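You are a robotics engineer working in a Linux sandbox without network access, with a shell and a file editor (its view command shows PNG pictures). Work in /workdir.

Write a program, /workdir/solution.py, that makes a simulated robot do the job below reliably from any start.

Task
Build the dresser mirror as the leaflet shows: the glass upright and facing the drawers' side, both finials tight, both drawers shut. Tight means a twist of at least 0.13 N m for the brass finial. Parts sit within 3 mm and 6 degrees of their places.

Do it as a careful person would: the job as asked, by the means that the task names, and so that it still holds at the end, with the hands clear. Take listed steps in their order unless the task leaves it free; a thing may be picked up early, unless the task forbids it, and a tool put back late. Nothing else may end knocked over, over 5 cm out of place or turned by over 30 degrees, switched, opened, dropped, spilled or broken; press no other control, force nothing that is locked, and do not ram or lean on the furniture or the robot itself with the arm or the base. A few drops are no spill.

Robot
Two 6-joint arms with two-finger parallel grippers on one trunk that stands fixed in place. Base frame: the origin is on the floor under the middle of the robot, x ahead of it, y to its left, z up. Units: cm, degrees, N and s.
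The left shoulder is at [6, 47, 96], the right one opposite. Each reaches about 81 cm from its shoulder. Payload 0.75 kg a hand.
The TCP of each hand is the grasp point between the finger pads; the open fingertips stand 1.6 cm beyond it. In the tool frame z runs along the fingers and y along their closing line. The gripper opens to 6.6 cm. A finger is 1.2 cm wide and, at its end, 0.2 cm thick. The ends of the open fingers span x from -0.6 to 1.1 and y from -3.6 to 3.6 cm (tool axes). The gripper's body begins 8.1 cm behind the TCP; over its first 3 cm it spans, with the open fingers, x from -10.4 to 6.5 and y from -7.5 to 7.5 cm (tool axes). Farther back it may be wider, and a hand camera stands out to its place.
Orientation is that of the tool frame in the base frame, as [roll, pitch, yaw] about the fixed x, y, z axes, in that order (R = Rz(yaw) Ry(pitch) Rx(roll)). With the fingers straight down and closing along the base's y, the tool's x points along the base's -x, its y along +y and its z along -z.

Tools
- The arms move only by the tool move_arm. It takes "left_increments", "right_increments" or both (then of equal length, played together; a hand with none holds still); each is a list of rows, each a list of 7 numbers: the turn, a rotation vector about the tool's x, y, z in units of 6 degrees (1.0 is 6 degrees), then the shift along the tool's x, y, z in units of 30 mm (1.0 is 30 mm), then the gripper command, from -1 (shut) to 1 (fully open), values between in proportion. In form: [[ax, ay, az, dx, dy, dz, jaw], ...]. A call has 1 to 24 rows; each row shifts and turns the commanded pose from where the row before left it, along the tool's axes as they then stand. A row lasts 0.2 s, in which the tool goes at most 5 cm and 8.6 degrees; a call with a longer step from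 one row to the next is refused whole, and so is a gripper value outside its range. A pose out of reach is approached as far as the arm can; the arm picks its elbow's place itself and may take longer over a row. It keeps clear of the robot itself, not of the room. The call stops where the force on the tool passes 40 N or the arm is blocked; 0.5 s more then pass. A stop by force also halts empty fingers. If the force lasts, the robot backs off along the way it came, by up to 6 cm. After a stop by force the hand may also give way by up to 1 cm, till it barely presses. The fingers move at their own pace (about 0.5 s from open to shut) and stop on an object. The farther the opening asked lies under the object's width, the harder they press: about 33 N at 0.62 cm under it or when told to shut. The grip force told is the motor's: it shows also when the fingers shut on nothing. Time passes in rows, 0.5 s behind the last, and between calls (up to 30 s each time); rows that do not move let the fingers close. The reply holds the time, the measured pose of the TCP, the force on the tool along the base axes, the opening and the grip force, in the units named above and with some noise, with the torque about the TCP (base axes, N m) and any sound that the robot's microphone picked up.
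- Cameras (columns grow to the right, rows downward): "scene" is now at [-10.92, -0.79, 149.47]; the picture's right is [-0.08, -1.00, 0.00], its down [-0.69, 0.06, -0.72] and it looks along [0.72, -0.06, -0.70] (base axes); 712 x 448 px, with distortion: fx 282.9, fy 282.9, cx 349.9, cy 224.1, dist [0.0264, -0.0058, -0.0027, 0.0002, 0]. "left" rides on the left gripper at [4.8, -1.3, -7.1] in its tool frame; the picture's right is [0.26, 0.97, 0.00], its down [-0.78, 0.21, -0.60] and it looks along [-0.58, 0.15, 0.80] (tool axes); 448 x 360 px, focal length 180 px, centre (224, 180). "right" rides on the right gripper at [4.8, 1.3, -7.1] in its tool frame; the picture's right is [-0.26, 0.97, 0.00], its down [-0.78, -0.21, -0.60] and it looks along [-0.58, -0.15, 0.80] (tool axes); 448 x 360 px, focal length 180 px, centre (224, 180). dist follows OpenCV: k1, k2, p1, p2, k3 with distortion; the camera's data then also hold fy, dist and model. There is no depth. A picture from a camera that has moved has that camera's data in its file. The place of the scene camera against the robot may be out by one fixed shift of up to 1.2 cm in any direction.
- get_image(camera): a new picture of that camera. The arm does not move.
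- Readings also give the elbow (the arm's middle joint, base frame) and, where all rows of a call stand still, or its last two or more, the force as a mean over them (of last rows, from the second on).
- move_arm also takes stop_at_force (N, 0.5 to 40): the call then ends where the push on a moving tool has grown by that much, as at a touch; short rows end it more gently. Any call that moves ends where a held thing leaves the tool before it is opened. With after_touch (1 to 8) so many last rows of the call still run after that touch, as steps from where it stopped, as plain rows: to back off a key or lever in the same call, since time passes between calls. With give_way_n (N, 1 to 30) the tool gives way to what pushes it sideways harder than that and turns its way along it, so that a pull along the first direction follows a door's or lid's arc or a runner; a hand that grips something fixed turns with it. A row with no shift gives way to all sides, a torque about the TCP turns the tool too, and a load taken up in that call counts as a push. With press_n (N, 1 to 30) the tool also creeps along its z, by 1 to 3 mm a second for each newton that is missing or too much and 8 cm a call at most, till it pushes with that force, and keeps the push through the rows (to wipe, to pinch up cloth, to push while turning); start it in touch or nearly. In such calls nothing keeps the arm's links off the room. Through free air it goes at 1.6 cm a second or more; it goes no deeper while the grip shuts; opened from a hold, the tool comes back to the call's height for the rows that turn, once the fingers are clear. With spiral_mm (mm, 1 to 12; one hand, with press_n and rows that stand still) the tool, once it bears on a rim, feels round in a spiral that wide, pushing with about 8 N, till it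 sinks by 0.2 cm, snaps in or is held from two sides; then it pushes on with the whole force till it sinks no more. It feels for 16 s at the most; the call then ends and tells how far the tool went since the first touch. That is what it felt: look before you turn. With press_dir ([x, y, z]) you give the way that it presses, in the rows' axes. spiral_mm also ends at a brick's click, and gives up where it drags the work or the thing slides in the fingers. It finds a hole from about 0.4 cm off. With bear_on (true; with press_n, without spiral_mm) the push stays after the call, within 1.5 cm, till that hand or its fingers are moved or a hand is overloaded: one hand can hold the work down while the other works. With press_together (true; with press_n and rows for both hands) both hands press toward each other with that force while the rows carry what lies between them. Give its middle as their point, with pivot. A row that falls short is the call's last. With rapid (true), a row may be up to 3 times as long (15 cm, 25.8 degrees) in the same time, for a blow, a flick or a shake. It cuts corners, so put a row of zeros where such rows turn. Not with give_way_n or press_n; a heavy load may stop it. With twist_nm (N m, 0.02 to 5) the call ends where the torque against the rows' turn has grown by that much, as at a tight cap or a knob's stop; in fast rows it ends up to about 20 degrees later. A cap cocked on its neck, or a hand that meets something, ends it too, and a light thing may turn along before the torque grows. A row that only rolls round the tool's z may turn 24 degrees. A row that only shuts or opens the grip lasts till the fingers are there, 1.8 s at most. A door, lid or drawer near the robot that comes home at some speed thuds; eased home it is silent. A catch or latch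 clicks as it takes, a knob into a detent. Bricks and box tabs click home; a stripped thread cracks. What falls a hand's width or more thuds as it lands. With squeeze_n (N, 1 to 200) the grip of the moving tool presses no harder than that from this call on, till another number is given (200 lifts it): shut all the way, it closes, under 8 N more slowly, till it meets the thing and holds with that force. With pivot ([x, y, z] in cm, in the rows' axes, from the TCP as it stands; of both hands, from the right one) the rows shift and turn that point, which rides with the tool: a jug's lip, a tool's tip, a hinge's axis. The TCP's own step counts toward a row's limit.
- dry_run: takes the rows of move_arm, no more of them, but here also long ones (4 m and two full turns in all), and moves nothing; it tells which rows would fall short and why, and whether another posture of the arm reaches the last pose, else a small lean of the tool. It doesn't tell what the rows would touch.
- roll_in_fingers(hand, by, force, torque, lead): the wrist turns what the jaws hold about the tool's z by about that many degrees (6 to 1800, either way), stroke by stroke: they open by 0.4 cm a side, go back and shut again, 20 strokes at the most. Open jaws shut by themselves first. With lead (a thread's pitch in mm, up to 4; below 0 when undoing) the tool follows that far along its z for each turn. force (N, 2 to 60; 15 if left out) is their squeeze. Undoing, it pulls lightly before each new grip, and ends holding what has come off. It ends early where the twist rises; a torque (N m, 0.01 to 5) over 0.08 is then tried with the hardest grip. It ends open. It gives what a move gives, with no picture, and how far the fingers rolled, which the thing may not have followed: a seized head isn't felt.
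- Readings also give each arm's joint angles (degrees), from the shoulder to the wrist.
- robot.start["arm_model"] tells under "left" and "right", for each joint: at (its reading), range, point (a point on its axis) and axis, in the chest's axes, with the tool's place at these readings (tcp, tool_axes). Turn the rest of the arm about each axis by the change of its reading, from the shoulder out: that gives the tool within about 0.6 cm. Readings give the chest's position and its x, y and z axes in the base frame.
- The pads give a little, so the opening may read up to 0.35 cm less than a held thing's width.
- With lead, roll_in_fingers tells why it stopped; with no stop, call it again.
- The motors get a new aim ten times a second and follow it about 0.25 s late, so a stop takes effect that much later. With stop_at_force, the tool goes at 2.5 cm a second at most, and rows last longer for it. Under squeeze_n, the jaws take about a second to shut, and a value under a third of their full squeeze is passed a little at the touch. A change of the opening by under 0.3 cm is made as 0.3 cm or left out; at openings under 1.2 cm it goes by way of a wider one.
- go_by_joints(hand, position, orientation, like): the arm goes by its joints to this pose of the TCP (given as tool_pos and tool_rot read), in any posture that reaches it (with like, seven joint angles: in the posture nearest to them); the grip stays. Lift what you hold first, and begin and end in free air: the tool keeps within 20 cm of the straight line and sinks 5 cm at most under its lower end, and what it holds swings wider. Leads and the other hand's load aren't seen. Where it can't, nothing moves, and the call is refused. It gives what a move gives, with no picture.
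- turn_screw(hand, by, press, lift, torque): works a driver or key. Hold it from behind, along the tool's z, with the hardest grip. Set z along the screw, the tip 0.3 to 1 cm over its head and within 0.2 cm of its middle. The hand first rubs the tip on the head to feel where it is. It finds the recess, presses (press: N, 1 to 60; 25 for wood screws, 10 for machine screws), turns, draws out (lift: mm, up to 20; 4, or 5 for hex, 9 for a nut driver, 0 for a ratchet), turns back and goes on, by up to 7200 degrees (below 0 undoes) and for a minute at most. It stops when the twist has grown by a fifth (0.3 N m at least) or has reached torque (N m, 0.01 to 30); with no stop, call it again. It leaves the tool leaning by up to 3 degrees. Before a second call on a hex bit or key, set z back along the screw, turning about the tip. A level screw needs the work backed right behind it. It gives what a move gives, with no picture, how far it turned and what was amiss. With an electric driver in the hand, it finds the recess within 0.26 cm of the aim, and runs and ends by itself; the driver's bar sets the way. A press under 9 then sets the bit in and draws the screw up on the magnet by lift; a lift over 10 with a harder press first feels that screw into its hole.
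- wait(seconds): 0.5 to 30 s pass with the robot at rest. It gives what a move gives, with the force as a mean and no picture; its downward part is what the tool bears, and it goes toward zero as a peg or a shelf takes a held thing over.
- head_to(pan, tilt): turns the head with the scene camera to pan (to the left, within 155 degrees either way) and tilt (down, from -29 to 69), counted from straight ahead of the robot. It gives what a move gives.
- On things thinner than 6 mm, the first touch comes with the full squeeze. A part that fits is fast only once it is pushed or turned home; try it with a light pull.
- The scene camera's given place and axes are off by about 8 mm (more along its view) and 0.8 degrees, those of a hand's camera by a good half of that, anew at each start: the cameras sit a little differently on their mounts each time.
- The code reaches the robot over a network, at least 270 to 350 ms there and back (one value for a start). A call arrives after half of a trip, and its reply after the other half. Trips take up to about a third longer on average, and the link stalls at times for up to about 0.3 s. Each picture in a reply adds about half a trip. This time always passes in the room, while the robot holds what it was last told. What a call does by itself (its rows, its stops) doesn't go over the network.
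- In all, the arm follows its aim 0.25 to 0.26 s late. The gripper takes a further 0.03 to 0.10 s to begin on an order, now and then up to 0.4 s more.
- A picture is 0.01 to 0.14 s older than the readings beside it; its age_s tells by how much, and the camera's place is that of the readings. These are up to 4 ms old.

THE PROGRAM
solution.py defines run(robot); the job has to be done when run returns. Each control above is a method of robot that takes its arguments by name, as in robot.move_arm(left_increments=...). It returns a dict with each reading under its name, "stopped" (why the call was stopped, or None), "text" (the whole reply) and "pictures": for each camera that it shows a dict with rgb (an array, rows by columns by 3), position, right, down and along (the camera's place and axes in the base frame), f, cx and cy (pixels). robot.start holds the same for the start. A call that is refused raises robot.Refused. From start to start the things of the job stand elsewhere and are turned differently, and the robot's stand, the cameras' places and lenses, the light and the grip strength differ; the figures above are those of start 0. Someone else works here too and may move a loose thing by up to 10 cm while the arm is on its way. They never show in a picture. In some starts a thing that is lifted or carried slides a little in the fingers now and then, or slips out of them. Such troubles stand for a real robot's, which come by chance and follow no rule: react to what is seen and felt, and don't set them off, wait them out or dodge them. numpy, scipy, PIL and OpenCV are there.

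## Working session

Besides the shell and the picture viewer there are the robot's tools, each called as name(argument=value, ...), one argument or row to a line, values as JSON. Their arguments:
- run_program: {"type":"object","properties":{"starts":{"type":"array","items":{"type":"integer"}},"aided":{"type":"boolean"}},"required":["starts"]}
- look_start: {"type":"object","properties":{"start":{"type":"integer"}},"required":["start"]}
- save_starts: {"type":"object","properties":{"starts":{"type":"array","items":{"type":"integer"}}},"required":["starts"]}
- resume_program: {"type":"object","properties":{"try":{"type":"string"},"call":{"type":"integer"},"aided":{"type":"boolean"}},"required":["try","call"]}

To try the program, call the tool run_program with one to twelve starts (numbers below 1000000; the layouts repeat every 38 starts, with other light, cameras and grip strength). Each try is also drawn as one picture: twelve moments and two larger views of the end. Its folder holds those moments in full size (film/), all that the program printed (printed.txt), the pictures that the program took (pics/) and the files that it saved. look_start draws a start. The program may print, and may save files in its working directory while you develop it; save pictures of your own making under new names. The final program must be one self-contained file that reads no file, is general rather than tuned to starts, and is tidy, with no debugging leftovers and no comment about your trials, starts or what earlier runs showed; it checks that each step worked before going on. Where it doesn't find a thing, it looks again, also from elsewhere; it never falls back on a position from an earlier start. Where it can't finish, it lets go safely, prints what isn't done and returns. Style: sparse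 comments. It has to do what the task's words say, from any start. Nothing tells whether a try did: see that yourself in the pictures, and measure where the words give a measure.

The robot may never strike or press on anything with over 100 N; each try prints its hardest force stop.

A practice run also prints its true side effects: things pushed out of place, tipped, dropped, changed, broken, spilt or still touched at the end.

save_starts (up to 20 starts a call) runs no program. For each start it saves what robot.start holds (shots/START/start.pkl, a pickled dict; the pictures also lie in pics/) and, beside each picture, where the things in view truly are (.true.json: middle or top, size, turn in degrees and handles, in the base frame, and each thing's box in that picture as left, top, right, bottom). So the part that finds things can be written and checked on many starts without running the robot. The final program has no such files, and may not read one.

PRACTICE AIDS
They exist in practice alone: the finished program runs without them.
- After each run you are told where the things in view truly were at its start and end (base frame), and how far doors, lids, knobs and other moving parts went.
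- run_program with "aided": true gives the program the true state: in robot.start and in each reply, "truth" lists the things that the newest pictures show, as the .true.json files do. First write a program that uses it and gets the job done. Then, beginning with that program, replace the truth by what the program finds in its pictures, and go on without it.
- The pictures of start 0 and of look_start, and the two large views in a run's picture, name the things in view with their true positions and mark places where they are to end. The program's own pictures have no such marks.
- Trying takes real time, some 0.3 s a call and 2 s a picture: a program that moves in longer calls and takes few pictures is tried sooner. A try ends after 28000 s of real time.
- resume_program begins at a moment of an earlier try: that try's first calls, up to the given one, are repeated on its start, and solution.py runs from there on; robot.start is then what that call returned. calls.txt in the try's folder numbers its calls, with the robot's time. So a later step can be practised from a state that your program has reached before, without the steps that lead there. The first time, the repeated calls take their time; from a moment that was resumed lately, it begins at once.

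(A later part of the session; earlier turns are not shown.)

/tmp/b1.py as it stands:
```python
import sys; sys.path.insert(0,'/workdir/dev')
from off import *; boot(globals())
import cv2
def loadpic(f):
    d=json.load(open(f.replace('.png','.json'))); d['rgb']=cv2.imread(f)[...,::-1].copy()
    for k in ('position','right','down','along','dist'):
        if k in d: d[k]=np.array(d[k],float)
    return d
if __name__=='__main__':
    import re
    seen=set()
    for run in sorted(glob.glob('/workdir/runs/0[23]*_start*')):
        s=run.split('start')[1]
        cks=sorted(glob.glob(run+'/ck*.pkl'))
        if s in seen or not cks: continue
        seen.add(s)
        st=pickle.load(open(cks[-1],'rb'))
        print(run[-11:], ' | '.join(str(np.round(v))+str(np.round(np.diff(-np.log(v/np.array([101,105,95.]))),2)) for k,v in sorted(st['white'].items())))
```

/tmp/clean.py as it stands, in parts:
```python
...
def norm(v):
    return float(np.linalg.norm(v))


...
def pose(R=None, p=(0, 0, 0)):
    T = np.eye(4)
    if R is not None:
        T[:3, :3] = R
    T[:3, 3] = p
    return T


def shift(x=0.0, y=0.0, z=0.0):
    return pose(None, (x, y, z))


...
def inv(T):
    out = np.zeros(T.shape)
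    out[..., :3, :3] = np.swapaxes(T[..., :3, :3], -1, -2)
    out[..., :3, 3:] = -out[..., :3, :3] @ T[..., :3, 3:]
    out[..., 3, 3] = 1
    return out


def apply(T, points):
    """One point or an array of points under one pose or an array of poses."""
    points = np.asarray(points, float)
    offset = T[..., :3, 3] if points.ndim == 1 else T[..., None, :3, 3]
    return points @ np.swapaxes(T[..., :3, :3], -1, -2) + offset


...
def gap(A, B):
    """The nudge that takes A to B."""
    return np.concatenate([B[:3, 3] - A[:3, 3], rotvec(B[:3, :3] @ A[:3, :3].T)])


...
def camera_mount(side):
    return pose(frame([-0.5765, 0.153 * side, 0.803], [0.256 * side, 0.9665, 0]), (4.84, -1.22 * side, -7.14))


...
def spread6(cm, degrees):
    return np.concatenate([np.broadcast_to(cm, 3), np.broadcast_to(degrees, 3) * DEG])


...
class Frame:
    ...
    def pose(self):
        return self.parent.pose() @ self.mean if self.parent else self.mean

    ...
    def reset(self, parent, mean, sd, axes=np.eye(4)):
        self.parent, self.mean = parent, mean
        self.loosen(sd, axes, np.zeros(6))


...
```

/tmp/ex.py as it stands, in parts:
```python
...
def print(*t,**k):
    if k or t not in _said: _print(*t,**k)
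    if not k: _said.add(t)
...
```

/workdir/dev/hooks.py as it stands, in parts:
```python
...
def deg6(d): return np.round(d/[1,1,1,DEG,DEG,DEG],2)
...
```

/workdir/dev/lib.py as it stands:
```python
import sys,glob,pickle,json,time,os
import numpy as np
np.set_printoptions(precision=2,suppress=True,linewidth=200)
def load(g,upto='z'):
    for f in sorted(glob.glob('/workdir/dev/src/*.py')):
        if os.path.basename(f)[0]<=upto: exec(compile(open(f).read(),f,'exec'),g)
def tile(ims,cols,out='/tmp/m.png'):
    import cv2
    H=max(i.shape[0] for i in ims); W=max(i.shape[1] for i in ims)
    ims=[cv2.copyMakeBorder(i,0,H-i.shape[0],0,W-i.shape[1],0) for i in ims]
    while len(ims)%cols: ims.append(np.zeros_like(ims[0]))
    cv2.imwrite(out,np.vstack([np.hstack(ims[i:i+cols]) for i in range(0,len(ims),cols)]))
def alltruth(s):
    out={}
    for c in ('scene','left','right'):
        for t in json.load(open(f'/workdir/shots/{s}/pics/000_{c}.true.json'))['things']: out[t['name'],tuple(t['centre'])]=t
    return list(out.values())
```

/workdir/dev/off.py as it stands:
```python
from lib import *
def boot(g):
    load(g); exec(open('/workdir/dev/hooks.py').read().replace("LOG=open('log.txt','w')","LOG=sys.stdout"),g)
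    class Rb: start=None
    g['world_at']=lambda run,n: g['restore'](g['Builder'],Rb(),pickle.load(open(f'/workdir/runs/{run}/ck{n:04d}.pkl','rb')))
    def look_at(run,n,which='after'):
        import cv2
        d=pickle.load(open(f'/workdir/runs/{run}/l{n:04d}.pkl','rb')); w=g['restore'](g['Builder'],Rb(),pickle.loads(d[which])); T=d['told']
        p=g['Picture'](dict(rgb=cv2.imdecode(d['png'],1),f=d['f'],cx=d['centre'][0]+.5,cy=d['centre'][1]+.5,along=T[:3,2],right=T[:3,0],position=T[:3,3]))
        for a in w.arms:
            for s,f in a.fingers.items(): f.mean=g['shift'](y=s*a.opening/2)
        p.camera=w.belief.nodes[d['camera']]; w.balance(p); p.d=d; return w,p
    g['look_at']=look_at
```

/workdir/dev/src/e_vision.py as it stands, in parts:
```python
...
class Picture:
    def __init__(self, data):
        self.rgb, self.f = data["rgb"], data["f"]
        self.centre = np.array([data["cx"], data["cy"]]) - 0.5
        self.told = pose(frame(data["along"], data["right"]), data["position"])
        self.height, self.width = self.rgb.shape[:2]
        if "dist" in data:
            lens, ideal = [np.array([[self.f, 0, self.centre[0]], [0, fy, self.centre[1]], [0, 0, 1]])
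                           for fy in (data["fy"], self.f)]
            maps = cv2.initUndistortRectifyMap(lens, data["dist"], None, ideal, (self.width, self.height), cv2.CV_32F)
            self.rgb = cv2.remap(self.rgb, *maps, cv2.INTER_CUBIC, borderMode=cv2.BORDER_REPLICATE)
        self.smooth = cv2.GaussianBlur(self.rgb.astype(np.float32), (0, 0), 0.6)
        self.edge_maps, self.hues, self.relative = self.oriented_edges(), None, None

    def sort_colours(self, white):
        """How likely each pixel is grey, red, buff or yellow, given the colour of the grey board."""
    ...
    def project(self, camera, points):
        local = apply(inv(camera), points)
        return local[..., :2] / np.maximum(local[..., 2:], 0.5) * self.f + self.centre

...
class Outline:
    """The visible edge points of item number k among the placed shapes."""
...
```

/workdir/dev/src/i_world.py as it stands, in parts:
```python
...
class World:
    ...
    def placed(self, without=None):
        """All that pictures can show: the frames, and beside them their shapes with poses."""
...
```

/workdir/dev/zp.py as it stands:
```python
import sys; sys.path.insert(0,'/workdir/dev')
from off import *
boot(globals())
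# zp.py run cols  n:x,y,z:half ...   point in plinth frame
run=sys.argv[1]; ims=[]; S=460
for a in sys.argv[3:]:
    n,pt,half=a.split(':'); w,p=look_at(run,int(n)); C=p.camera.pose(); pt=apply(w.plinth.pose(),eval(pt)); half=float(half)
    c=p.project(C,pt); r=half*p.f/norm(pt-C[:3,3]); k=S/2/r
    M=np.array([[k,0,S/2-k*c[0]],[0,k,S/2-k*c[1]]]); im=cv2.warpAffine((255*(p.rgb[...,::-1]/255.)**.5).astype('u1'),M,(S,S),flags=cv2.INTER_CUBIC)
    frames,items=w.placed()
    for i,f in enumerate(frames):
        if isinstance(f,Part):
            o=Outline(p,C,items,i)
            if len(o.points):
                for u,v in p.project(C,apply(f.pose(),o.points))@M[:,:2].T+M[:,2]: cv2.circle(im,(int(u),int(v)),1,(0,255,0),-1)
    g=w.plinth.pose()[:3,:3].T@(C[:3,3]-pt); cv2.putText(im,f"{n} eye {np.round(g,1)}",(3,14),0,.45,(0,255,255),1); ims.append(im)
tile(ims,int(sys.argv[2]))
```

```bash
cd /workdir/dev; n=$(grep "lacks reach" ../runs/036_start58/log.txt | head -1| sed 's/\[\([0-9]*\).*/\1/'); ./lg 036_start58 $((n-22)) $((n+22)) 'CHECKPOINT\| look \|  mv ' 150 | sed 's/np.float64//g;s/np.float32//g'; echo; n=$(grep "fingers missed" ../runs/036_start61/log.txt | head -1| sed 's/\[\([0-9]*\).*/\1/'); ./lg 036_start61 $((n-12)) $((n+16)) 'CHECKPOINT\| look \|  mv ' 150 | sed 's/np.float64//g;s/np.float32//g'; grep -h "released\|final" ../runs/036_*/log.txt | grep final | awk '{print $3}' | sort | uniq -c; grep -h "final mirror" ../runs/036_*/log.txt
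```

```text
[300]   gaze off blind 89
[304]   lined [[-0.02, 0.14, -0.02]]
[305]   lined [[0.05, -0.02, -0.08]]
[306]   felt [[0.04, 0.13, 0.89]]
[308]   misfit [[-0.0, 0.05, 0.71]]
[309]   felt [[-0.06, 0.02, 0.69]]
[311]   misfit [[-0.03, 0.02, 0.71]]
[312]   jaw r 4.6 -> 4.6 0.0 [ 42.07  -7.85 100.39]
[316]   released [-0.02 -0.05  0.7   0.03  1.27  0.15]
[321] TROUBLE the right arm lacks reach or room
[322]   anchor moved [ 0.05  0.07 -0.48 -0.31  0.17 -0.03]
[326]   near [ 0.07 -0.01 -0.04]
[327]   reached [-0.03  0.05  0.  ]
[328]   screw 319  twist 0.01 2.28 [ 42.16  -7.07 101.99]
[330]   finial [[0.   0.03 0.78]]
[333]   screw 320  twist -0.03 2.28 [ 41.95  -6.97 102.03]
[335]   finial [[-0.02  0.04  0.7 ]]
[336]   anchor moved [-0.04 -0.02  0.2   0.06 -0.1   0.31]
[339]   screw 320  twist -0.03 2.32 [ 42.05  -6.96 101.94]
[341]   finial [[-0.01  0.03  0.64]]

[75] slide [ 0.11  4.9   0.   -0.01] [ 4.5 -3.5  0.   0. ] [] [('left', np.int64(0), 11)]
[81]   near [ 0.09  0.02 -0.01]
[82]   reached [-0.   -0.02 -0.08]
[83]   jaw l 0.0 -> 0.0 25.8 [47.92 15.33 82.  ]
[84]   jaw l 2.78 -> 2.81 0.0 [47.91 15.34 81.95]
[86] TROUBLE the fingers missed the plinth
[86] slide [ 0.09  4.97  0.   -0.01] [ 4.5 -3.5  0.   0. ] [] [('left', np.int64(1), 11)]
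[91]   near [-0.01  0.06  0.07]
[92]   reached [-0.04  0.05  0.04]
[93]   jaw l 0.0 -> 0.0 25.5 [48.5  15.48 81.88]
[94]   jaw l 2.78 -> 2.81 0.1 [48.46 15.53 81.74]
[96] TROUBLE the fingers missed the plinth
[101] leaflet [-26.07  30.39  -0.9   -0.06] 9052.503920663978
[101] find plinth True [(116, 0.93), (115, 0.93), (88, 0.84)] [47.07  4.83 78.26]  pli err[ 0.1 -0.2  0.5] t0 1.1s
[101] find mirror True [(152, 0.97)] [ 53.61 -20.27  82.05]  mir err[ 0.1 -0.3  0. ] t0 0.3s
[101] find upright True [(97, 0.92), (86, 0.91)] [37.48 29.2  76.85]  upr err[-0.  -0.3  0. ] t90 0.3s
[101] find upright True [(86, 0.91), (0, 0.94)] [31.49 29.2  76.85]  upr err[-0.  -0.3  0. ] t90 0.3s
[101] find rail True [(101, 0.97), (68, 0.95), (62, 0.73)] [ 40.17 -50.85  75.84]  rai err[ 0.2 -0.4  0. ] t0 1.9s
     24 drawer
     24 finial
     12 mirror
     12 rail
     24 upright
[510]   final mirror [-0.03 -0.   -0.03  0.07  0.08  0.4 ] False
[543]   final mirror [ 0.01 -0.02  0.01 -0.1  -0.03  0.18] False
[528]   final mirror [ 0.01 -0.02  0.09  0.05  0.03  0.38] False
[607]   final mirror [ 0.   -0.21 -0.04 -1.39 -0.06  0.1 ] False
[491]   final mirror [ 0.04 -0.   -0.   -0.03 -0.03  0.41] False
[506]   final mirror [-0.   -0.01 -0.01 -0.04  0.    0.43] False
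[780]   final mirror [-0.02  0.01 -0.08  0.08 -0.03  0.17] False
[512]   final mirror [ 0.06  0.01 -0.02  0.01  0.07  0.46] False
[523]   final mirror [0.02 0.02 0.03 0.14 0.03 0.29] False
[504]   final mirror [ 0.   -0.01  0.04  0.06  0.01  0.36] False
[545]   final mirror [-0.02 -0.03  0.03 -0.05  0.02  0.37] False
[746]   final mirror [ 0.01 -0.01  0.04 -0.1   0.03  0.27] False
```

```bash
cd /workdir/dev; ./lg 036_start61 76 125 'CHECKPOINT\|find' 150 | sed 's/np.float64//g;s/np.float32//g' | grep -v "look head\|look right"; grep -h -A1 "reached" ../runs/03[56]_*/log.txt | grep "jaw" | awk '$7<3.5 && $10>81 && $10<83' | head -0; for r in ../runs/03[56]_*; do grep -A12 "\] slide" $r/log.txt | grep "jaw . 0.0" | grep " 8[12]\.[0-9 ]*\]" | cut -c1-70 | tr '\n' ' '; echo; done
```

```text
[76]   mv r 20 at [ 32.  -49.3 108.7] miss [ 0.06 -0.03  0.03 -0.1   0.07 -0.11] F [6.8, -1.2, 2.9] w 4.56
[78]   mv l 28 at [47.6 15.4 85.3] miss [-0.04 -0.01  0.04 -0.01  0.06  0.09] F [-8.8, 7.3, 1.0] w 2.81
[79] look left boa:0.91/53 pli:0.96/136 dra:1.00/34  pli err[-0.1 -0.1  0.6] t0
[80]   mv l 12 at [48.  15.3 83.4] miss [ 0.12 -0.03  0.04 -0.1  -0.28 -0.07] F [1.6, -0.8, 3.2] w 2.81
[81] look left boa:1.00/48 pli:0.99/130 dra:1.00/8  pli err[-0.1 -0.1  0.6] t0
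[81]   near [ 0.09  0.02 -0.01]
[82]   mv l 4 at [47.9 15.3 82.1] miss [0.   0.01 0.08 0.18 0.21 0.16] F [2.0, -1.7, 3.7] w 2.81
[82]   reached [-0.   -0.02 -0.08]
[83]   jaw l 0.0 -> 0.0 25.8 [47.92 15.33 82.  ]
[84]   jaw l 2.78 -> 2.81 0.0 [47.91 15.34 81.95]
[86]   mv l 3 at [47.9 15.3 83.1] miss [-0.05  0.02 -0.18  0.15  0.22  0.08] F [0.1, 0.9, -5.0] w 2.81
[86] TROUBLE the fingers missed the plinth
[86] slide [ 0.09  4.97  0.   -0.01] [ 4.5 -3.5  0.   0. ] [] [('left', np.int64(1), 11)]
[88]   mv l 28 at [48.6 15.2 85.2] miss [ 0.08 -0.02 -0.05  0.05 -0.15 -0.18] F [-4.4, 1.8, 1.0] w 2.81
[89] look left boa:0.88/55 pli:1.00/117 dra:0.80/137  pli err[-0.1  0.   0.6] t0
[90]   mv l 12 at [48.4 15.4 83.3] miss [ 0.    0.06 -0.06  0.03  0.07 -0.17] F [1.0, -0.1, 2.5] w 2.81
[91] look left boa:0.83/45 pli:0.99/83 dra:0.76/109  pli err[-0.   0.   0.6] t0
[91]   near [-0.01  0.06  0.07]
[92]   mv l 4 at [48.5 15.4 82. ] miss [ 0.04  0.05 -0.04  0.02 -0.01  0.05] F [0.9, -0.5, 2.9] w 2.81
[92]   reached [-0.04  0.05  0.04]
[93]   jaw l 0.0 -> 0.0 25.5 [48.5  15.48 81.88]
[94]   jaw l 2.78 -> 2.81 0.1 [48.46 15.53 81.74]
[96]   mv l 3 at [48.4 15.6 82.9] miss [-0.08  0.07 -0.19  0.17  0.14 -0.01] F [-0.3, -0.7, -5.9] w 2.81
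[96] TROUBLE the fingers missed the plinth
[98]   mv l 15 at [ 32.   49.2 108.7] miss [ 0.06 -0.07  0.02 -0.05  0.13 -0.27] F [7.3, -0.1, 2.3] w 2.81
[101] leaflet [-26.07  30.39  -0.9   -0.06] 9052.503920663978
[102]   mv l 12 at [40.2 27.6 95.8] miss [ 0.05  0.05  0.03  0.07 -0.31 -0.24] F [-5.0, 3.1, -0.4] w 6.61
[103] look left boa:0.99/303 pli:0.99/99 upr:0.99/142 upr:0.95/131  pli err[-0.1 -0.1  0.6] t0
[104]   mv r 12 at [ 39.5 -20.1  94.9] miss [ 0.01  0.04  0.05 -0.06 -0.1   0.13] F [-6.6, -3.2, -0.5] w 6.57
[106]   mv r 12 at [ 32.  -49.2 108.7] miss [ 0.06  0.05  0.01 -0.01 -0.15 -0.3 ] F [5.9, 0.7, 3.5] w 6.57
[107]   mv l 6 at [44.2 15.1 93.8] miss [ 0.02  0.09  0.03 -0.    0.26  0.05] F [-7.0, 4.4, 0.3] w 6.61
[109] look left boa:0.96/309 
[109] slide [-0.    4.97  0.    0.  ] [ 4.5 -3.5  0.   0. ] [] [('left', np.int64(14), 11)]
[111]   mv l 24 at [50.4 13.6 85.2] miss [-0.03  0.14 -0.09  0.3   0.02  0.48] F [-12.0, 9.3, -0.8] w 4.41
[112] look left boa:0.99/184 pli:0.98/234 mir:0.88/106 rai:0.96/78 dra:0.84/105  pli err[ 0.  -0.1  0.7] t0
[113]   mv l 12 at [50.6 13.4 83.5] miss [ 0.07  0.01  0.05 -0.06 -0.18 -0.01] F [1.3, -1.7, 3.5] w 4.41
[114] look left boa:0.99/176 pli:0.96/237 mir:0.92/93 rai:0.93/79 dra:0.92/105  pli err[ 0.  -0.2  0.7] t0
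[114]   near [ 0.03  0.06 -0.08]
[115]   mv l 4 at [50.5 13.5 81.8] miss [-0.15  0.19 -0.33  0.35  0.34  0.15] F [-11.7, 8.8, 0.9] w 4.41
[115]   reached [ 0.2  -0.16  0.33]
[116]   jaw l 0.0 -> 0.0 26.1 [50.5  13.49 81.78]
[117]   jaw l 4.38 -> 4.37 0.0 [50.63 13.48 81.79]
[119]   mv l 3 at [50.6 13.5 82.9] miss [-0.04  0.07 -0.19  0.16  0.22 -0.03] F [0.0, -0.7, -4.5] w 4.37
[119] TROUBLE the fingers missed the plinth
[119] slide [0.02 5.   0.   0.  ] [ 4.5 -3.5  0.   0. ] [] [('left', np.int64(15), 11)]
[121]   mv l 28 at [50.7 13.8 85.3] miss [ 0.05 -0.09  0.01 -0.25 -0.18  0.03] F [11.9, -9.4, 0.1] w 4.37
[122] look left boa:0.99/140 pli:1.00/136 upr:0.73/53 upr:0.96/21 dra:0.95/189  pli err[ 0.  -0.3  0.7] t0
[123]   mv l 12 at [50.6 13.7 83.4] miss [ 0.02 -0.04 -0.03  0.03  0.09 -0.07] F [1.2, -1.9, 3.2] w 4.37
[124] look left boa:0.98/119 pli:0.88/117 upr:0.68/56 dra:0.98/179  pli err[ 0.1 -0.3  0.7] t0
[124]   near [ 0.01 -0.02  0.03]
[125]   mv l 4 at [50.6 13.8 82.1] miss [ 0.03  0.01  0.01  0.09  0.18 -0.07] F [1.8, -3.2, 2.9] w 4.37
[125]   reached [-0.02 -0.03 -0.01]
[44]   jaw r 0.0 -> 1.63 33.3 [ 52.56 -11.07  81.73] 
[83]   jaw l 0.0 -> 1.66 25.4 [52.99 14.66 81.68] 
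[46]   jaw l 0.0 -> 1.65 27.8 [47.37  6.15 81.77] [65]   jaw r 0.0 -> 1.65 28.1 [43.31 -6.66 81.74] 
[65]   jaw l 0.0 -> 1.63 33.2 [57.74 15.53 81.86] 
[82]   jaw l 0.0 -> 1.65 26.0 [42.63 10.25 81.89] 
[46]   jaw l 0.0 -> 1.65 23.3 [58.08 14.95 81.49] 
[89]   jaw l 0.0 -> 1.65 28.2 [45.02 10.71 81.77] 
[146]   jaw l 0.0 -> 1.64 33.1 [52.58 16.92 81.42] 
[63]   jaw l 0.0 -> 1.65 33.3 [41.04  7.09 81.75] 
[82]   jaw l 0.0 -> 1.66 23.8 [52.9  11.65 81.66] 


[82]   jaw r 0.0 -> 3.24 24.7 [38.88  0.08 81.84] 

[68]   jaw r 0.0 -> 1.66 26.0 [34.58  1.68 81.87] 
[83]   jaw l 0.0 -> 0.0 25.8 [47.92 15.33 82.  ] [93]   jaw l 0.0 -> 0.0 25.5 [48.5  15.48 81.88] [116]   jaw l 0.0 -> 0.0 26.1 [50.5  13.49 81.78] [126]   jaw l 0.0 -> 0.0 24.2 [50.59 13.86 81.93] [136]   jaw l 0.0 -> 0.0 25.2 [48.31 14.92 81.98] [159]   jaw l 0.0 -> 0.0 25.6 [48.62 15.08 81.95] [169]   jaw l 0.0 -> 1.63 33.3 [47.72 14.98 81.89] 
[64]   jaw l 0.0 -> 1.65 23.1 [50.84 10.94 81.88] 
[64]   jaw r 0.0 -> 1.63 33.0 [ 53.74 -13.52  81.77] 
[266]   jaw l 0.0 -> 1.63 33.2 [53.4  20.77 81.75] 
[84]   jaw r 0.0 -> 3.23 32.8 [43.86  3.57 81.56] 
[92]   jaw l 0.0 -> 3.25 32.5 [53.57 11.1  81.71] 
[62]   jaw l 0.0 -> 1.64 33.0 [58.09 16.1  81.96] 
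[85]   jaw l 0.0 -> 1.65 33.7 [52.02 21.89 81.87] 
[83]   jaw l 0.0 -> 1.64 33.1 [53.89 24.98 81.83] 
```

```bash
cd /workdir/dev; cat > /tmp/b5.py <<'E'
import sys; sys.path.insert(0,'/workdir/dev')
from off import *; boot(globals())
for run in sorted(glob.glob('/workdir/runs/03[56]_start*')):
    r=run.split('/')[-1]; cks=[int(f[-8:-4]) for f in sorted(glob.glob(run+'/ck*.pkl'))]; out=[]
    for side in (0,1):
        for n in (cks[0],cks[-1]):
            w=world_at(r,n); a=w.arms[side]; out.append(np.round(a.camera.mean[:3,3]-camera_mount(a.side)[:3,3],2))
    print(r[-2:],*out)
E
OMP_NUM_THREADS=1 python3 /tmp/b5.py; OMP_NUM_THREADS=1 python3 zp.py 036_start61 4 81:-10,1.2,6.5:4 114:-8.8,3,6.5:4 167:-10,1.2,6.5:4 171:-10,1.2,6.5:4 2>&1 | tail -1; ./lg 036_start61 160 176 'CHECKPOINT\|find' 150
```

```text
39 [ 0.21 -0.18 -0.11] [ 0.21 -0.29 -0.15] [ 0.11 -0.18 -0.06] [ 0.15 -0.22 -0.11]
40 [0.02 0.06 0.02] [ 0.05 -0.01  0.01] [-0.46 -0.48  0.24] [-0.44 -0.48  0.26]
41 [ 0.23  0.02 -0.27] [ 0.21  0.01 -0.23] [-0.76  0.05  0.04] [-0.81  0.06  0.18]
44 [-0.7   0.61  0.22] [-0.84  0.74  0.73] [0.08 0.27 0.13] [0.11 0.27 0.19]
46 [ 0.13 -0.2  -0.03] [ 0.25 -0.18 -0.21] [-0.45  0.28  0.43] [-0.45  0.33  0.51]
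47 [ 0.03 -0.6  -0.14] [ 0.06 -0.69 -0.19] [ 0.49  0.37 -0.07] [ 0.68  0.44 -0.59]
48 [-0.2   0.02 -0.04] [-0.14  0.02 -0.15] [-0.42 -0.1   0.44] [-0.43 -0.1   0.42]
49 [ 0.25 -0.37 -0.18] [ 0.45 -0.5  -0.71] [ 0.04  0.19 -0.24] [ 0.29  0.37 -0.96]
50 [-0.62  0.55  0.07] [-0.63  0.53  0.17] [ 0.48  0.14 -0.35] [ 0.51  0.19 -0.47]
52 [-0.05 -0.02  0.79] [-0.09 -0.02  0.86] [ 0.1   0.26 -0.27] [ 0.1   0.26 -0.25]
54 [-0.02 -0.38 -0.35] [ 0.2  -0.26 -1.08] [ 0.04 -0.18  0.38] [ 0.09 -0.14  0.26]
56 [ 0.43 -0.44 -0.14] [ 0.53 -0.41 -0.4 ] [-0.75  0.12 -0.12] [-0.76  0.16 -0.05]
57 [ 0.2  -0.15 -0.16] [ 0.23 -0.12 -0.09] [-0.1   0.14  0.14] [-0.08  0.24  0.13]
58 [-0.18 -0.12 -0.03] [-0.07 -0.09 -0.3 ] [-0.06 -0.18 -0.02] [-0.01 -0.18 -0.09]
60 [-0.54 -0.6   0.36] [-0.56 -0.66  0.45] [-0.55  0.36  0.3 ] [-0.56  0.38  0.39]
61 [-0.52  0.24  0.23] [-0.83  0.04  1.16] [-0.15  0.65 -0.31] [-0.16  0.71 -0.25]
62 [ 0.24  0.17 -0.07] [ 0.26  0.19 -0.1 ] [-0.67  0.    0.47] [-0.67  0.02  0.54]
65 [-0.38  0.01  0.26] [-0.38 -0.03  0.27] [ 0.13 -0.01  0.31] [0.09 0.02 0.36]
66 [-0.4  -0.11  0.2 ] [-0.5  -0.18  0.48] [ 0.36 -0.24 -0.07] [ 0.44 -0.16 -0.32]
67 [ 0.32  0.02 -0.34] [ 0.48 -0.01 -0.72] [0.45 0.11 0.06] [0.47 0.14 0.06]
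68 [ 0.04 -0.37 -0.04] [ 0.09 -0.45 -0.11] [ 0.47 -0.44 -0.09] [ 0.78 -0.45 -0.82]
70 [-0.11 -0.11 -0.16] [-0.06 -0.15 -0.3 ] [ 0.02  0.02 -0.3 ] [ 0.08  0.04 -0.32]
71 [-0.25  0.2   0.15] [-0.26  0.21  0.27] [-0.19  0.18 -0.19] [-0.15  0.2  -0.25]
72 [-0.33 -0.32  0.48] [-0.34 -0.34  0.55] [-0.59 -0.11  0.56] [-0.58 -0.08  0.65]
FileNotFoundError: [Errno 2] No such file or directory: '/workdir/runs/036_start61/l0171.pkl'
[160]   jaw l 2.78 -> 2.81 0.0 [48.56 15.13 81.81]
[162]   mv l 3 at [48.7 15.1 82.9] miss [ 0.02  0.02 -0.19 -0.05  0.11 -0.14] F [4.5, -3.4, -4.5] w 2.81
[162] TROUBLE the fingers missed the plinth
[162] slide [0.02 5.03 0.   0.  ] [ 4.5 -3.5  0.   0. ] [] [('left', np.int64(4), 11)]
[164]   mv l 28 at [47.3 15.1 85.3] miss [-0.02 -0.02  0.02 -0.02 -0.07 -0.19] F [1.2, -0.7, 2.6] w 2.81
[165] look left boa:0.98/65 pli:0.99/133 dra:1.00/34  pli err[ 0.1 -0.5  0.7] t0
[166]   mv l 12 at [47.7 14.9 83.4] miss [ 0.04 -0.02  0.   -0.17 -0.23 -0.16] F [0.5, -0.6, 3.3] w 2.81
[167] look left boa:1.00/64 pli:0.99/128 dra:1.00/14  pli err[ 0.1 -0.5  0.7] t0
[167]   near [ 0.09  0.05 -0.1 ]
[168]   mv l 4 at [47.7 15.  81.9] miss [-0.08  0.12 -0.14  0.15  0.21  0.13] F [-0.3, 0.5, 3.6] w 2.81
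[168]   reached [-0.1  -0.12  0.13]
[169]   jaw l 0.0 -> 1.63 33.3 [47.72 14.98 81.89]
[171]   mv l 8 at [44.3 13.4 81.8] miss [ 0.79  0.69  0.    0.33 -0.21  1.71] F [12.4, -5.5, -3.7] w 1.63
[172] look left boa:0.93/35 pli:0.99/91  pli err[ 0.1 -0.6  0.6] t0 pli err[ 0.1 -0.6  0.6] t0
[173]   mv l 9 at [39.9 11.  81.8] miss [ 0.68  0.49  0.    0.33 -0.14  1.43] F [9.7, -4.6, -4.1] w 1.63
[174] look left boa:0.86/45 pli:0.96/92 upr:0.79/84  pli err[-0.  -0.5  0.5] t0 pli err[-0.  -0.5  0.5] t0
[175]   mv l 4 at [39.4 10.6 81.8] miss [ 0.66  0.5   0.04  0.01 -0.31  2.39] F [10.1, -5.6, -1.3] w 1.63
[176]   jaw l 2.78 -> 2.74 0.0 [39.11 10.38 81.87]
```

```bash
cd /workdir/dev; cat > /tmp/b6.py <<'E'
import sys; sys.path.insert(0,'/workdir/dev'); sys.path.insert(0,'/tmp')
from off import *; boot(globals())
from b1 import loadpic
D=[]; ims=[]
for run in sorted(glob.glob('/workdir/runs/03[56]_start*')):
    r=run.split('/')[-1]; cks=[int(f[-8:-4]) for f in sorted(glob.glob(run+'/ck*.pkl'))]; w=world_at(r,cks[-1])
    for a in w.arms: D.append(deg6(gap(np.eye(4),inv(camera_mount(a.side))@a.camera.mean)))
D=np.array(D); print('mean',D.mean(0),'std',D.std(0),'max',abs(D).max(0))
for r,side,f in (('036_start61',0,'001_left'),('035_start54',0,'001_left'),('035_start49',1,'004_right'),('036_start68',1,'004_right')):
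    cks=[int(x[-8:-4]) for x in sorted(glob.glob(f'/workdir/runs/{r}/ck*.pkl'))]; p=Picture(loadpic(f'/workdir/runs/{r}/pics/{f}.png'))
    im=cv2.resize((255*(p.rgb[...,::-1]/255.)**.5).astype('u1'),None,fx=2,fy=2,interpolation=cv2.INTER_CUBIC)
    for n,col in ((cks[0],(0,0,255)),(cks[-1],(0,255,0))):
        w=world_at(r,n); a=w.arms[side]; a.opening=6.6
        for s,fi in a.fingers.items(): fi.mean=shift(y=s*3.3)
        frames,items=w.placed(); C=a.camera.pose()
        for fi in a.fingers.values():
            o=Outline(p,C,items,frames.index(fi))
            for u,v in p.project(C,apply(fi.pose(),o.points)): cv2.circle(im,(int(2*u+.5),int(2*v+.5)),1,col,-1)
    ims.append(im[200:])
tile(ims,2)
E
OMP_NUM_THREADS=1 python3 /tmp/b6.py; grep -n "FINGERS\|KNUCKLES" -A3 src/c_parts.py src/d_robot.py | head -30
```

```text
mean [-0.01  0.03  0.02 -0.02  0.01  0.03] std [0.31 0.23 0.59 0.31 0.29 0.26] max [0.78 0.59 1.42 0.72 0.66 0.62]
src/d_robot.py:66:FINGERS = {s: finger_shape(s) for s in BOTH}
src/d_robot.py:67:KNUCKLES = {s: knuckle_shape(s) for s in BOTH}
src/d_robot.py-68-HAND_BOXES = [(-2.7, 2.7, -7.5, 7.5, -11.1, -8.1), (2.7, 6.5, -3.2, 3.2, -10.5, -6.2),
src/d_robot.py-69-              (-11.5, -2.7, -2.3, 2.3, -15, -9.0), (-2.7, 2.7, -2.7, 2.7, -22, -11.1)]
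src/d_robot.py-70-FOREARM_BOX, UPPER_ARM_BOX = (-32, 2, -3.5, 3.5, -3.5, 3.5), (-3, 8, -4, 4, -3, 33)Traceback (most recent call last):
  File "/tmp/b6.py", line 10, in <module>
    cks=[int(x[-8:-4]) for x in sorted(glob.glob(f'/workdir/runs/{r}/ck*.pkl'))]; p=Picture(loadpic(f'/workdir/runs/{r}/pics/{f}.png'))
                                                                                            ~~~~~~~^^^^^^^^^^^^^^^^^^^^^^^^^^^^^^^^^^^
  File "/tmp/b1.py", line 5, in loadpic
    d=json.load(open(f.replace('.png','.json'))); d['rgb']=cv2.imread(f)[...,::-1].copy()
                ~~~~^^^^^^^^^^^^^^^^^^^^^^^^^^^
FileNotFoundError: [Errno 2] No such file or directory: '/workdir/runs/035_start49/pics/004_right.json'
```

View /tmp/m.png

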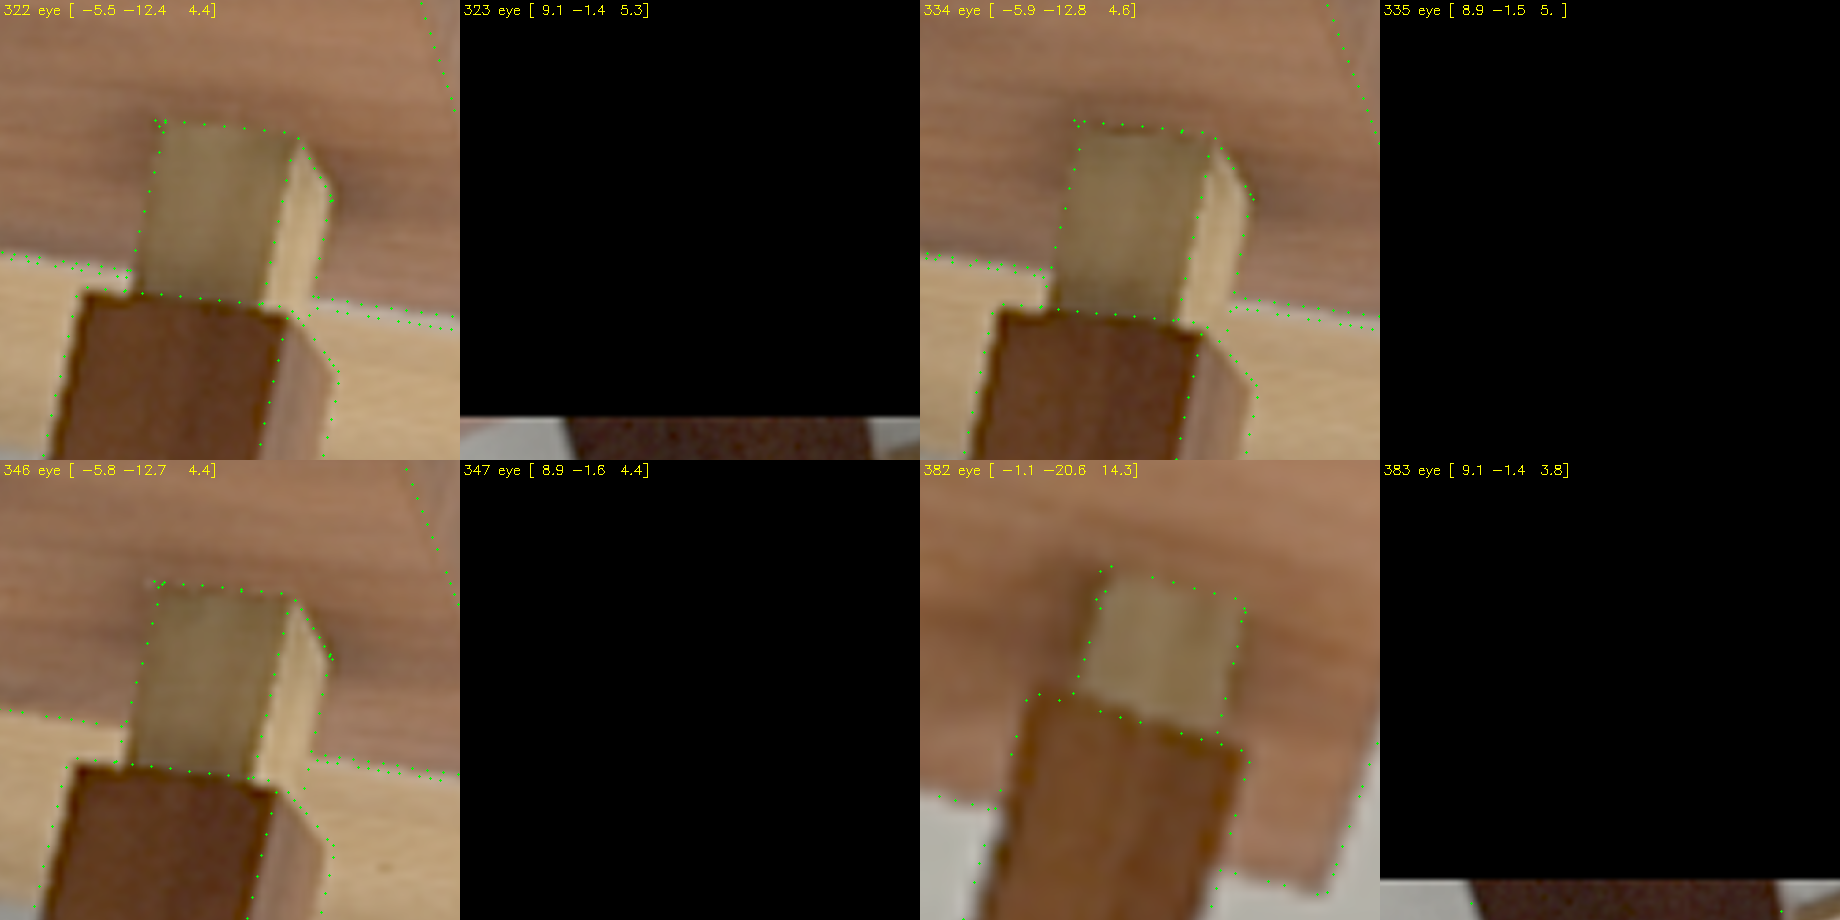

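```bash
cd /workdir/dev; cat > /tmp/b7.py <<'E'
import sys; sys.path.insert(0,'/workdir/dev'); sys.path.insert(0,'/tmp')
from off import *; boot(globals())
from b1 import loadpic
res={}
for run in sorted(glob.glob('/workdir/runs/03[56]_start*')):
    r=run.split('/')[-1]; cks=[int(f[-8:-4]) for f in sorted(glob.glob(run+'/ck*.pkl'))]; wf=world_at(r,cks[-1])
    for side,name in enumerate(('left','right')):
        f=sorted(glob.glob(run+f'/pics/*_{name}.png'))[1]
        for label,spread in (('old',spread6(.3,.45)),('new',spread6((.3,.3,.65),.4)),('wide',spread6((.35,.35,.8),.4))):
            w=world_at(r,cks[0]); a=w.arms[side]; a.opening=6.6
            for p in w.parts+[w.board]: p.known=False
            for s,fi in a.fingers.items(): fi.mean=shift(y=s*3.3)
            a.camera.reset(a.joints,camera_mount(a.side),spread)
            p=Picture(loadpic(f)); p.camera=a.camera; p.sort_colours(np.full(3,100.))
            fit=w.fit(p,list(a.fingers.values())); e=apply(inv(wf.arms[side].camera.mean),apply(a.camera.mean,0*Z))
            tip=apply(wf.arms[side].camera.mean@inv(a.camera.mean),1.6*Z)-1.6*Z
            res.setdefault(label,[]).append([*tip,min(s.share for s in fit.support.values()),int(r[-2:]),side])
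for k,v in res.items():
    v=np.array(v); print(k,'mean',v[:,:3].mean(0),'std',v[:,:3].std(0)); print(v[np.argsort(-np.linalg.norm(v[:,:3],axis=1))[:5]])
E
OMP_NUM_THREADS=1 python3 /tmp/b7.py
```

```text
old mean [ 0.02  0.01 -0.05] std [0.1  0.05 0.31]
[[-0.3  -0.15  1.1   0.39 61.    0.  ]
 [ 0.27 -0.12 -0.9   0.27 68.    1.  ]
 [ 0.26  0.03 -0.74  0.44 54.    0.  ]
 [ 0.23  0.2  -0.64  0.53 49.    1.  ]
 [-0.16  0.18  0.64  0.41 44.    0.  ]]
new mean [ 0.03 -0.   -0.07] std [0.06 0.06 0.14]
[[ 0.22 -0.28 -0.44  0.38 46.    0.  ]
 [ 0.22 -0.05 -0.45  0.12 61.    0.  ]
 [ 0.12 -0.04 -0.36  0.35 68.    1.  ]
 [ 0.11  0.12 -0.32  0.32 54.    1.  ]
 [ 0.09  0.02 -0.33  0.32 58.    0.  ]]
wide mean [ 0.03 -0.   -0.07] std [0.06 0.06 0.15]
[[ 0.27 -0.02 -0.58  0.24 61.    0.  ]
 [ 0.23 -0.28 -0.42  0.36 46.    0.  ]
 [ 0.11 -0.04 -0.33  0.35 68.    1.  ]
 [ 0.11  0.11 -0.31  0.32 54.    1.  ]
 [ 0.09  0.02 -0.32  0.32 58.    0.  ]]
```

```bash
cd /workdir/dev; cat > /tmp/b8.py <<'E'
import sys; sys.path.insert(0,'/workdir/dev'); sys.path.insert(0,'/tmp')
from off import *; boot(globals())
from b1 import loadpic
res={}
for run in sorted(glob.glob('/workdir/runs/03[56]_start*')):
    r=run.split('/')[-1]; cks=[int(f[-8:-4]) for f in sorted(glob.glob(run+'/ck*.pkl'))]; wf=world_at(r,cks[-1])
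    for side,name in enumerate(('left','right')):
        fs=sorted(glob.glob(run+f'/pics/*_{name}.png'))
        for label,use in (('start',[1]),('survey',[2]),('survey2',[2,3]),('both',[2,1])):
            w=world_at(r,cks[0]); a=w.arms[side]; a.opening=6.6
            for p in w.parts+[w.board]: p.known=False
            for s,fi in a.fingers.items(): fi.mean=shift(y=s*3.3)
            a.camera.reset(a.joints,camera_mount(a.side),spread6((.3,.3,.7),.4))
            for i in use:
                p=Picture(loadpic(fs[i])); p.camera=a.camera; p.sort_colours(np.full(3,100.))
                fit=w.fit(p,list(a.fingers.values()))
            tip=apply(wf.arms[side].camera.mean@inv(a.camera.mean),1.6*Z)-1.6*Z
            res.setdefault(label,[]).append([*tip,min(s.share for s in fit.support.values()),int(r[-2:]),side,gap(np.eye(4),inv(camera_mount(a.side))@wf.arms[side].camera.mean)[2]])
for k,v in res.items():
    v=np.array(v); print(k,'mean',v[:,:3].mean(0),'std',v[:,:3].std(0),'share',np.percentile(v[:,3],[0,10,50,90])); print(v[np.argsort(-np.linalg.norm(v[:,:3],axis=1))[:4]])
E
OMP_NUM_THREADS=1 python3 /tmp/b8.py; sed -n '/^def finger_shape/,/^FINGERS/p' src/d_robot.py
```

```text
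start mean [ 0.03 -0.   -0.07] std [0.06 0.06 0.15] share [0.2  0.34 0.75 0.86]
[[ 0.26 -0.03 -0.53  0.2  61.    0.    1.42]
 [ 0.23 -0.27 -0.41  0.31 46.    0.   -0.34]
 [ 0.11 -0.04 -0.35  0.35 68.    1.   -1.04]
 [ 0.12  0.12 -0.33  0.34 54.    1.    0.18]]
survey mean [ 0.01 -0.   -0.01] std [0.03 0.05 0.1 ] share [0.17 0.49 0.78 0.87]
[[ 0.11 -0.12 -0.31  0.46 54.    0.   -1.02]
 [ 0.09 -0.14 -0.21  0.5  44.    0.    1.18]
 [ 0.07  0.11 -0.22  0.51 72.    1.    0.87]
 [ 0.08 -0.07 -0.21  0.17 61.    0.    1.42]]
survey2 mean [ 0.01 -0.   -0.01] std [0.03 0.05 0.1 ] share [0.24 0.47 0.77 0.86]
[[ 0.1  -0.12 -0.29  0.46 54.    0.   -1.02]
 [ 0.08  0.12 -0.23  0.47 72.    1.    0.87]
 [ 0.09 -0.14 -0.22  0.5  44.    0.    1.18]
 [ 0.07 -0.07 -0.23  0.24 61.    0.    1.42]]
both mean [ 0.01 -0.   -0.01] std [0.03 0.05 0.1 ] share [0.22 0.36 0.75 0.86]
[[ 0.1  -0.12 -0.28  0.43 54.    0.   -1.02]
 [ 0.07  0.11 -0.24  0.27 72.    1.    0.87]
 [ 0.09 -0.13 -0.22  0.52 44.    0.    1.18]
 [ 0.07 -0.07 -0.23  0.33 61.    0.    1.42]]
def finger_shape(s):
    """The finger on side s of the tool's y, with the jaws shut."""
    tip = [(0.15, -0.11 * s, 1.94), (0.81, -0.11 * s, 1.65), (0.81, 0.01 * s, 1.65), (0.15, 0.01 * s, 1.94)]
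    root = [(-1.82, 0.43 * s, -3.5), (1.83, 0.43 * s, -3.5), (1.83, 2.34 * s, -3.5), (-1.82, 2.34 * s, -3.5)]
    return Shape([Solid(tip, root, ROBOT)])


def knuckle_shape(s):
    side_view = [(-1.9, -3.2), (1.8, -3.2), (2.4, -4.4), (2.5, -5.2), (2.2, -8.1), (-2.4, -8.1), (-2.4, -5.4)]
    return Shape([Solid(*[[(x, s * y, z) for x, z in side_view] for y in (0.35, 2.7)], ROBOT)], 10)


FINGERS = {s: finger_shape(s) for s in BOTH}
```

```bash
cd /workdir/dev; cat > /tmp/b9.py <<'E'
import sys; sys.path.insert(0,'/workdir/dev'); sys.path.insert(0,'/tmp')
from off import *; boot(globals())
from b1 import loadpic
ims=[]
for r,side in (('036_start61',0),('035_start54',0)):
    cks=[int(x[-8:-4]) for x in sorted(glob.glob(f'/workdir/runs/{r}/ck*.pkl'))]; p=Picture(loadpic(sorted(glob.glob(f'/workdir/runs/{r}/pics/*_{("left","right")[side]}.png'))[2]))
    im=cv2.resize((255*(p.rgb[...,::-1]/255.)**.45).astype('u1'),None,fx=2,fy=2,interpolation=cv2.INTER_CUBIC)
    for k,col in ((0,(0,0,255)),(1,(0,255,0))):
        w=world_at(r,cks[-1]); a=w.arms[side]; a.opening=6.6
        for q in w.parts+[w.board]: q.known=False
        for s,fi in a.fingers.items(): fi.mean=shift(y=s*3.3)
        if k==0:
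            a.camera.reset(a.joints,camera_mount(a.side),spread6((.3,.3,.7),.4)); p.camera=a.camera; p.sort_colours(np.full(3,100.)); print(w.fit(p,list(a.fingers.values())).support.values(),deg6(gap(np.eye(4),inv(camera_mount(a.side))@a.camera.mean)))
        frames,items=w.placed(); C=a.camera.pose()
        for fi in a.fingers.values():
            o=Outline(p,C,items,frames.index(fi))
            for u,v in p.project(C,apply(fi.pose(),o.points))[::2]: cv2.circle(im,(int(2*u+.5),int(2*v+.5)),1,col,-1)
    ims.append(im[260:])
tile(ims,1)
E
OMP_NUM_THREADS=1 python3 /tmp/b9.py | sed 's/np.float64//g;s/np.float32//g'
```

```text
dict_values([Support(share=(0.1509433962264151), amount=(53.0), merit=(5.760592)), Support(share=(0.6607142857142857), amount=(56.0), merit=(21.968998))]) [-0.13 -0.11  1.65  0.24  0.07  0.18]
dict_values([Support(share=(0.8392857142857143), amount=(56.0), merit=(25.873783)), Support(share=(0.5254237288135594), amount=(59.0), merit=(18.417194))]) [-0.25  0.36 -0.93  0.21 -0.08 -0.01]
```

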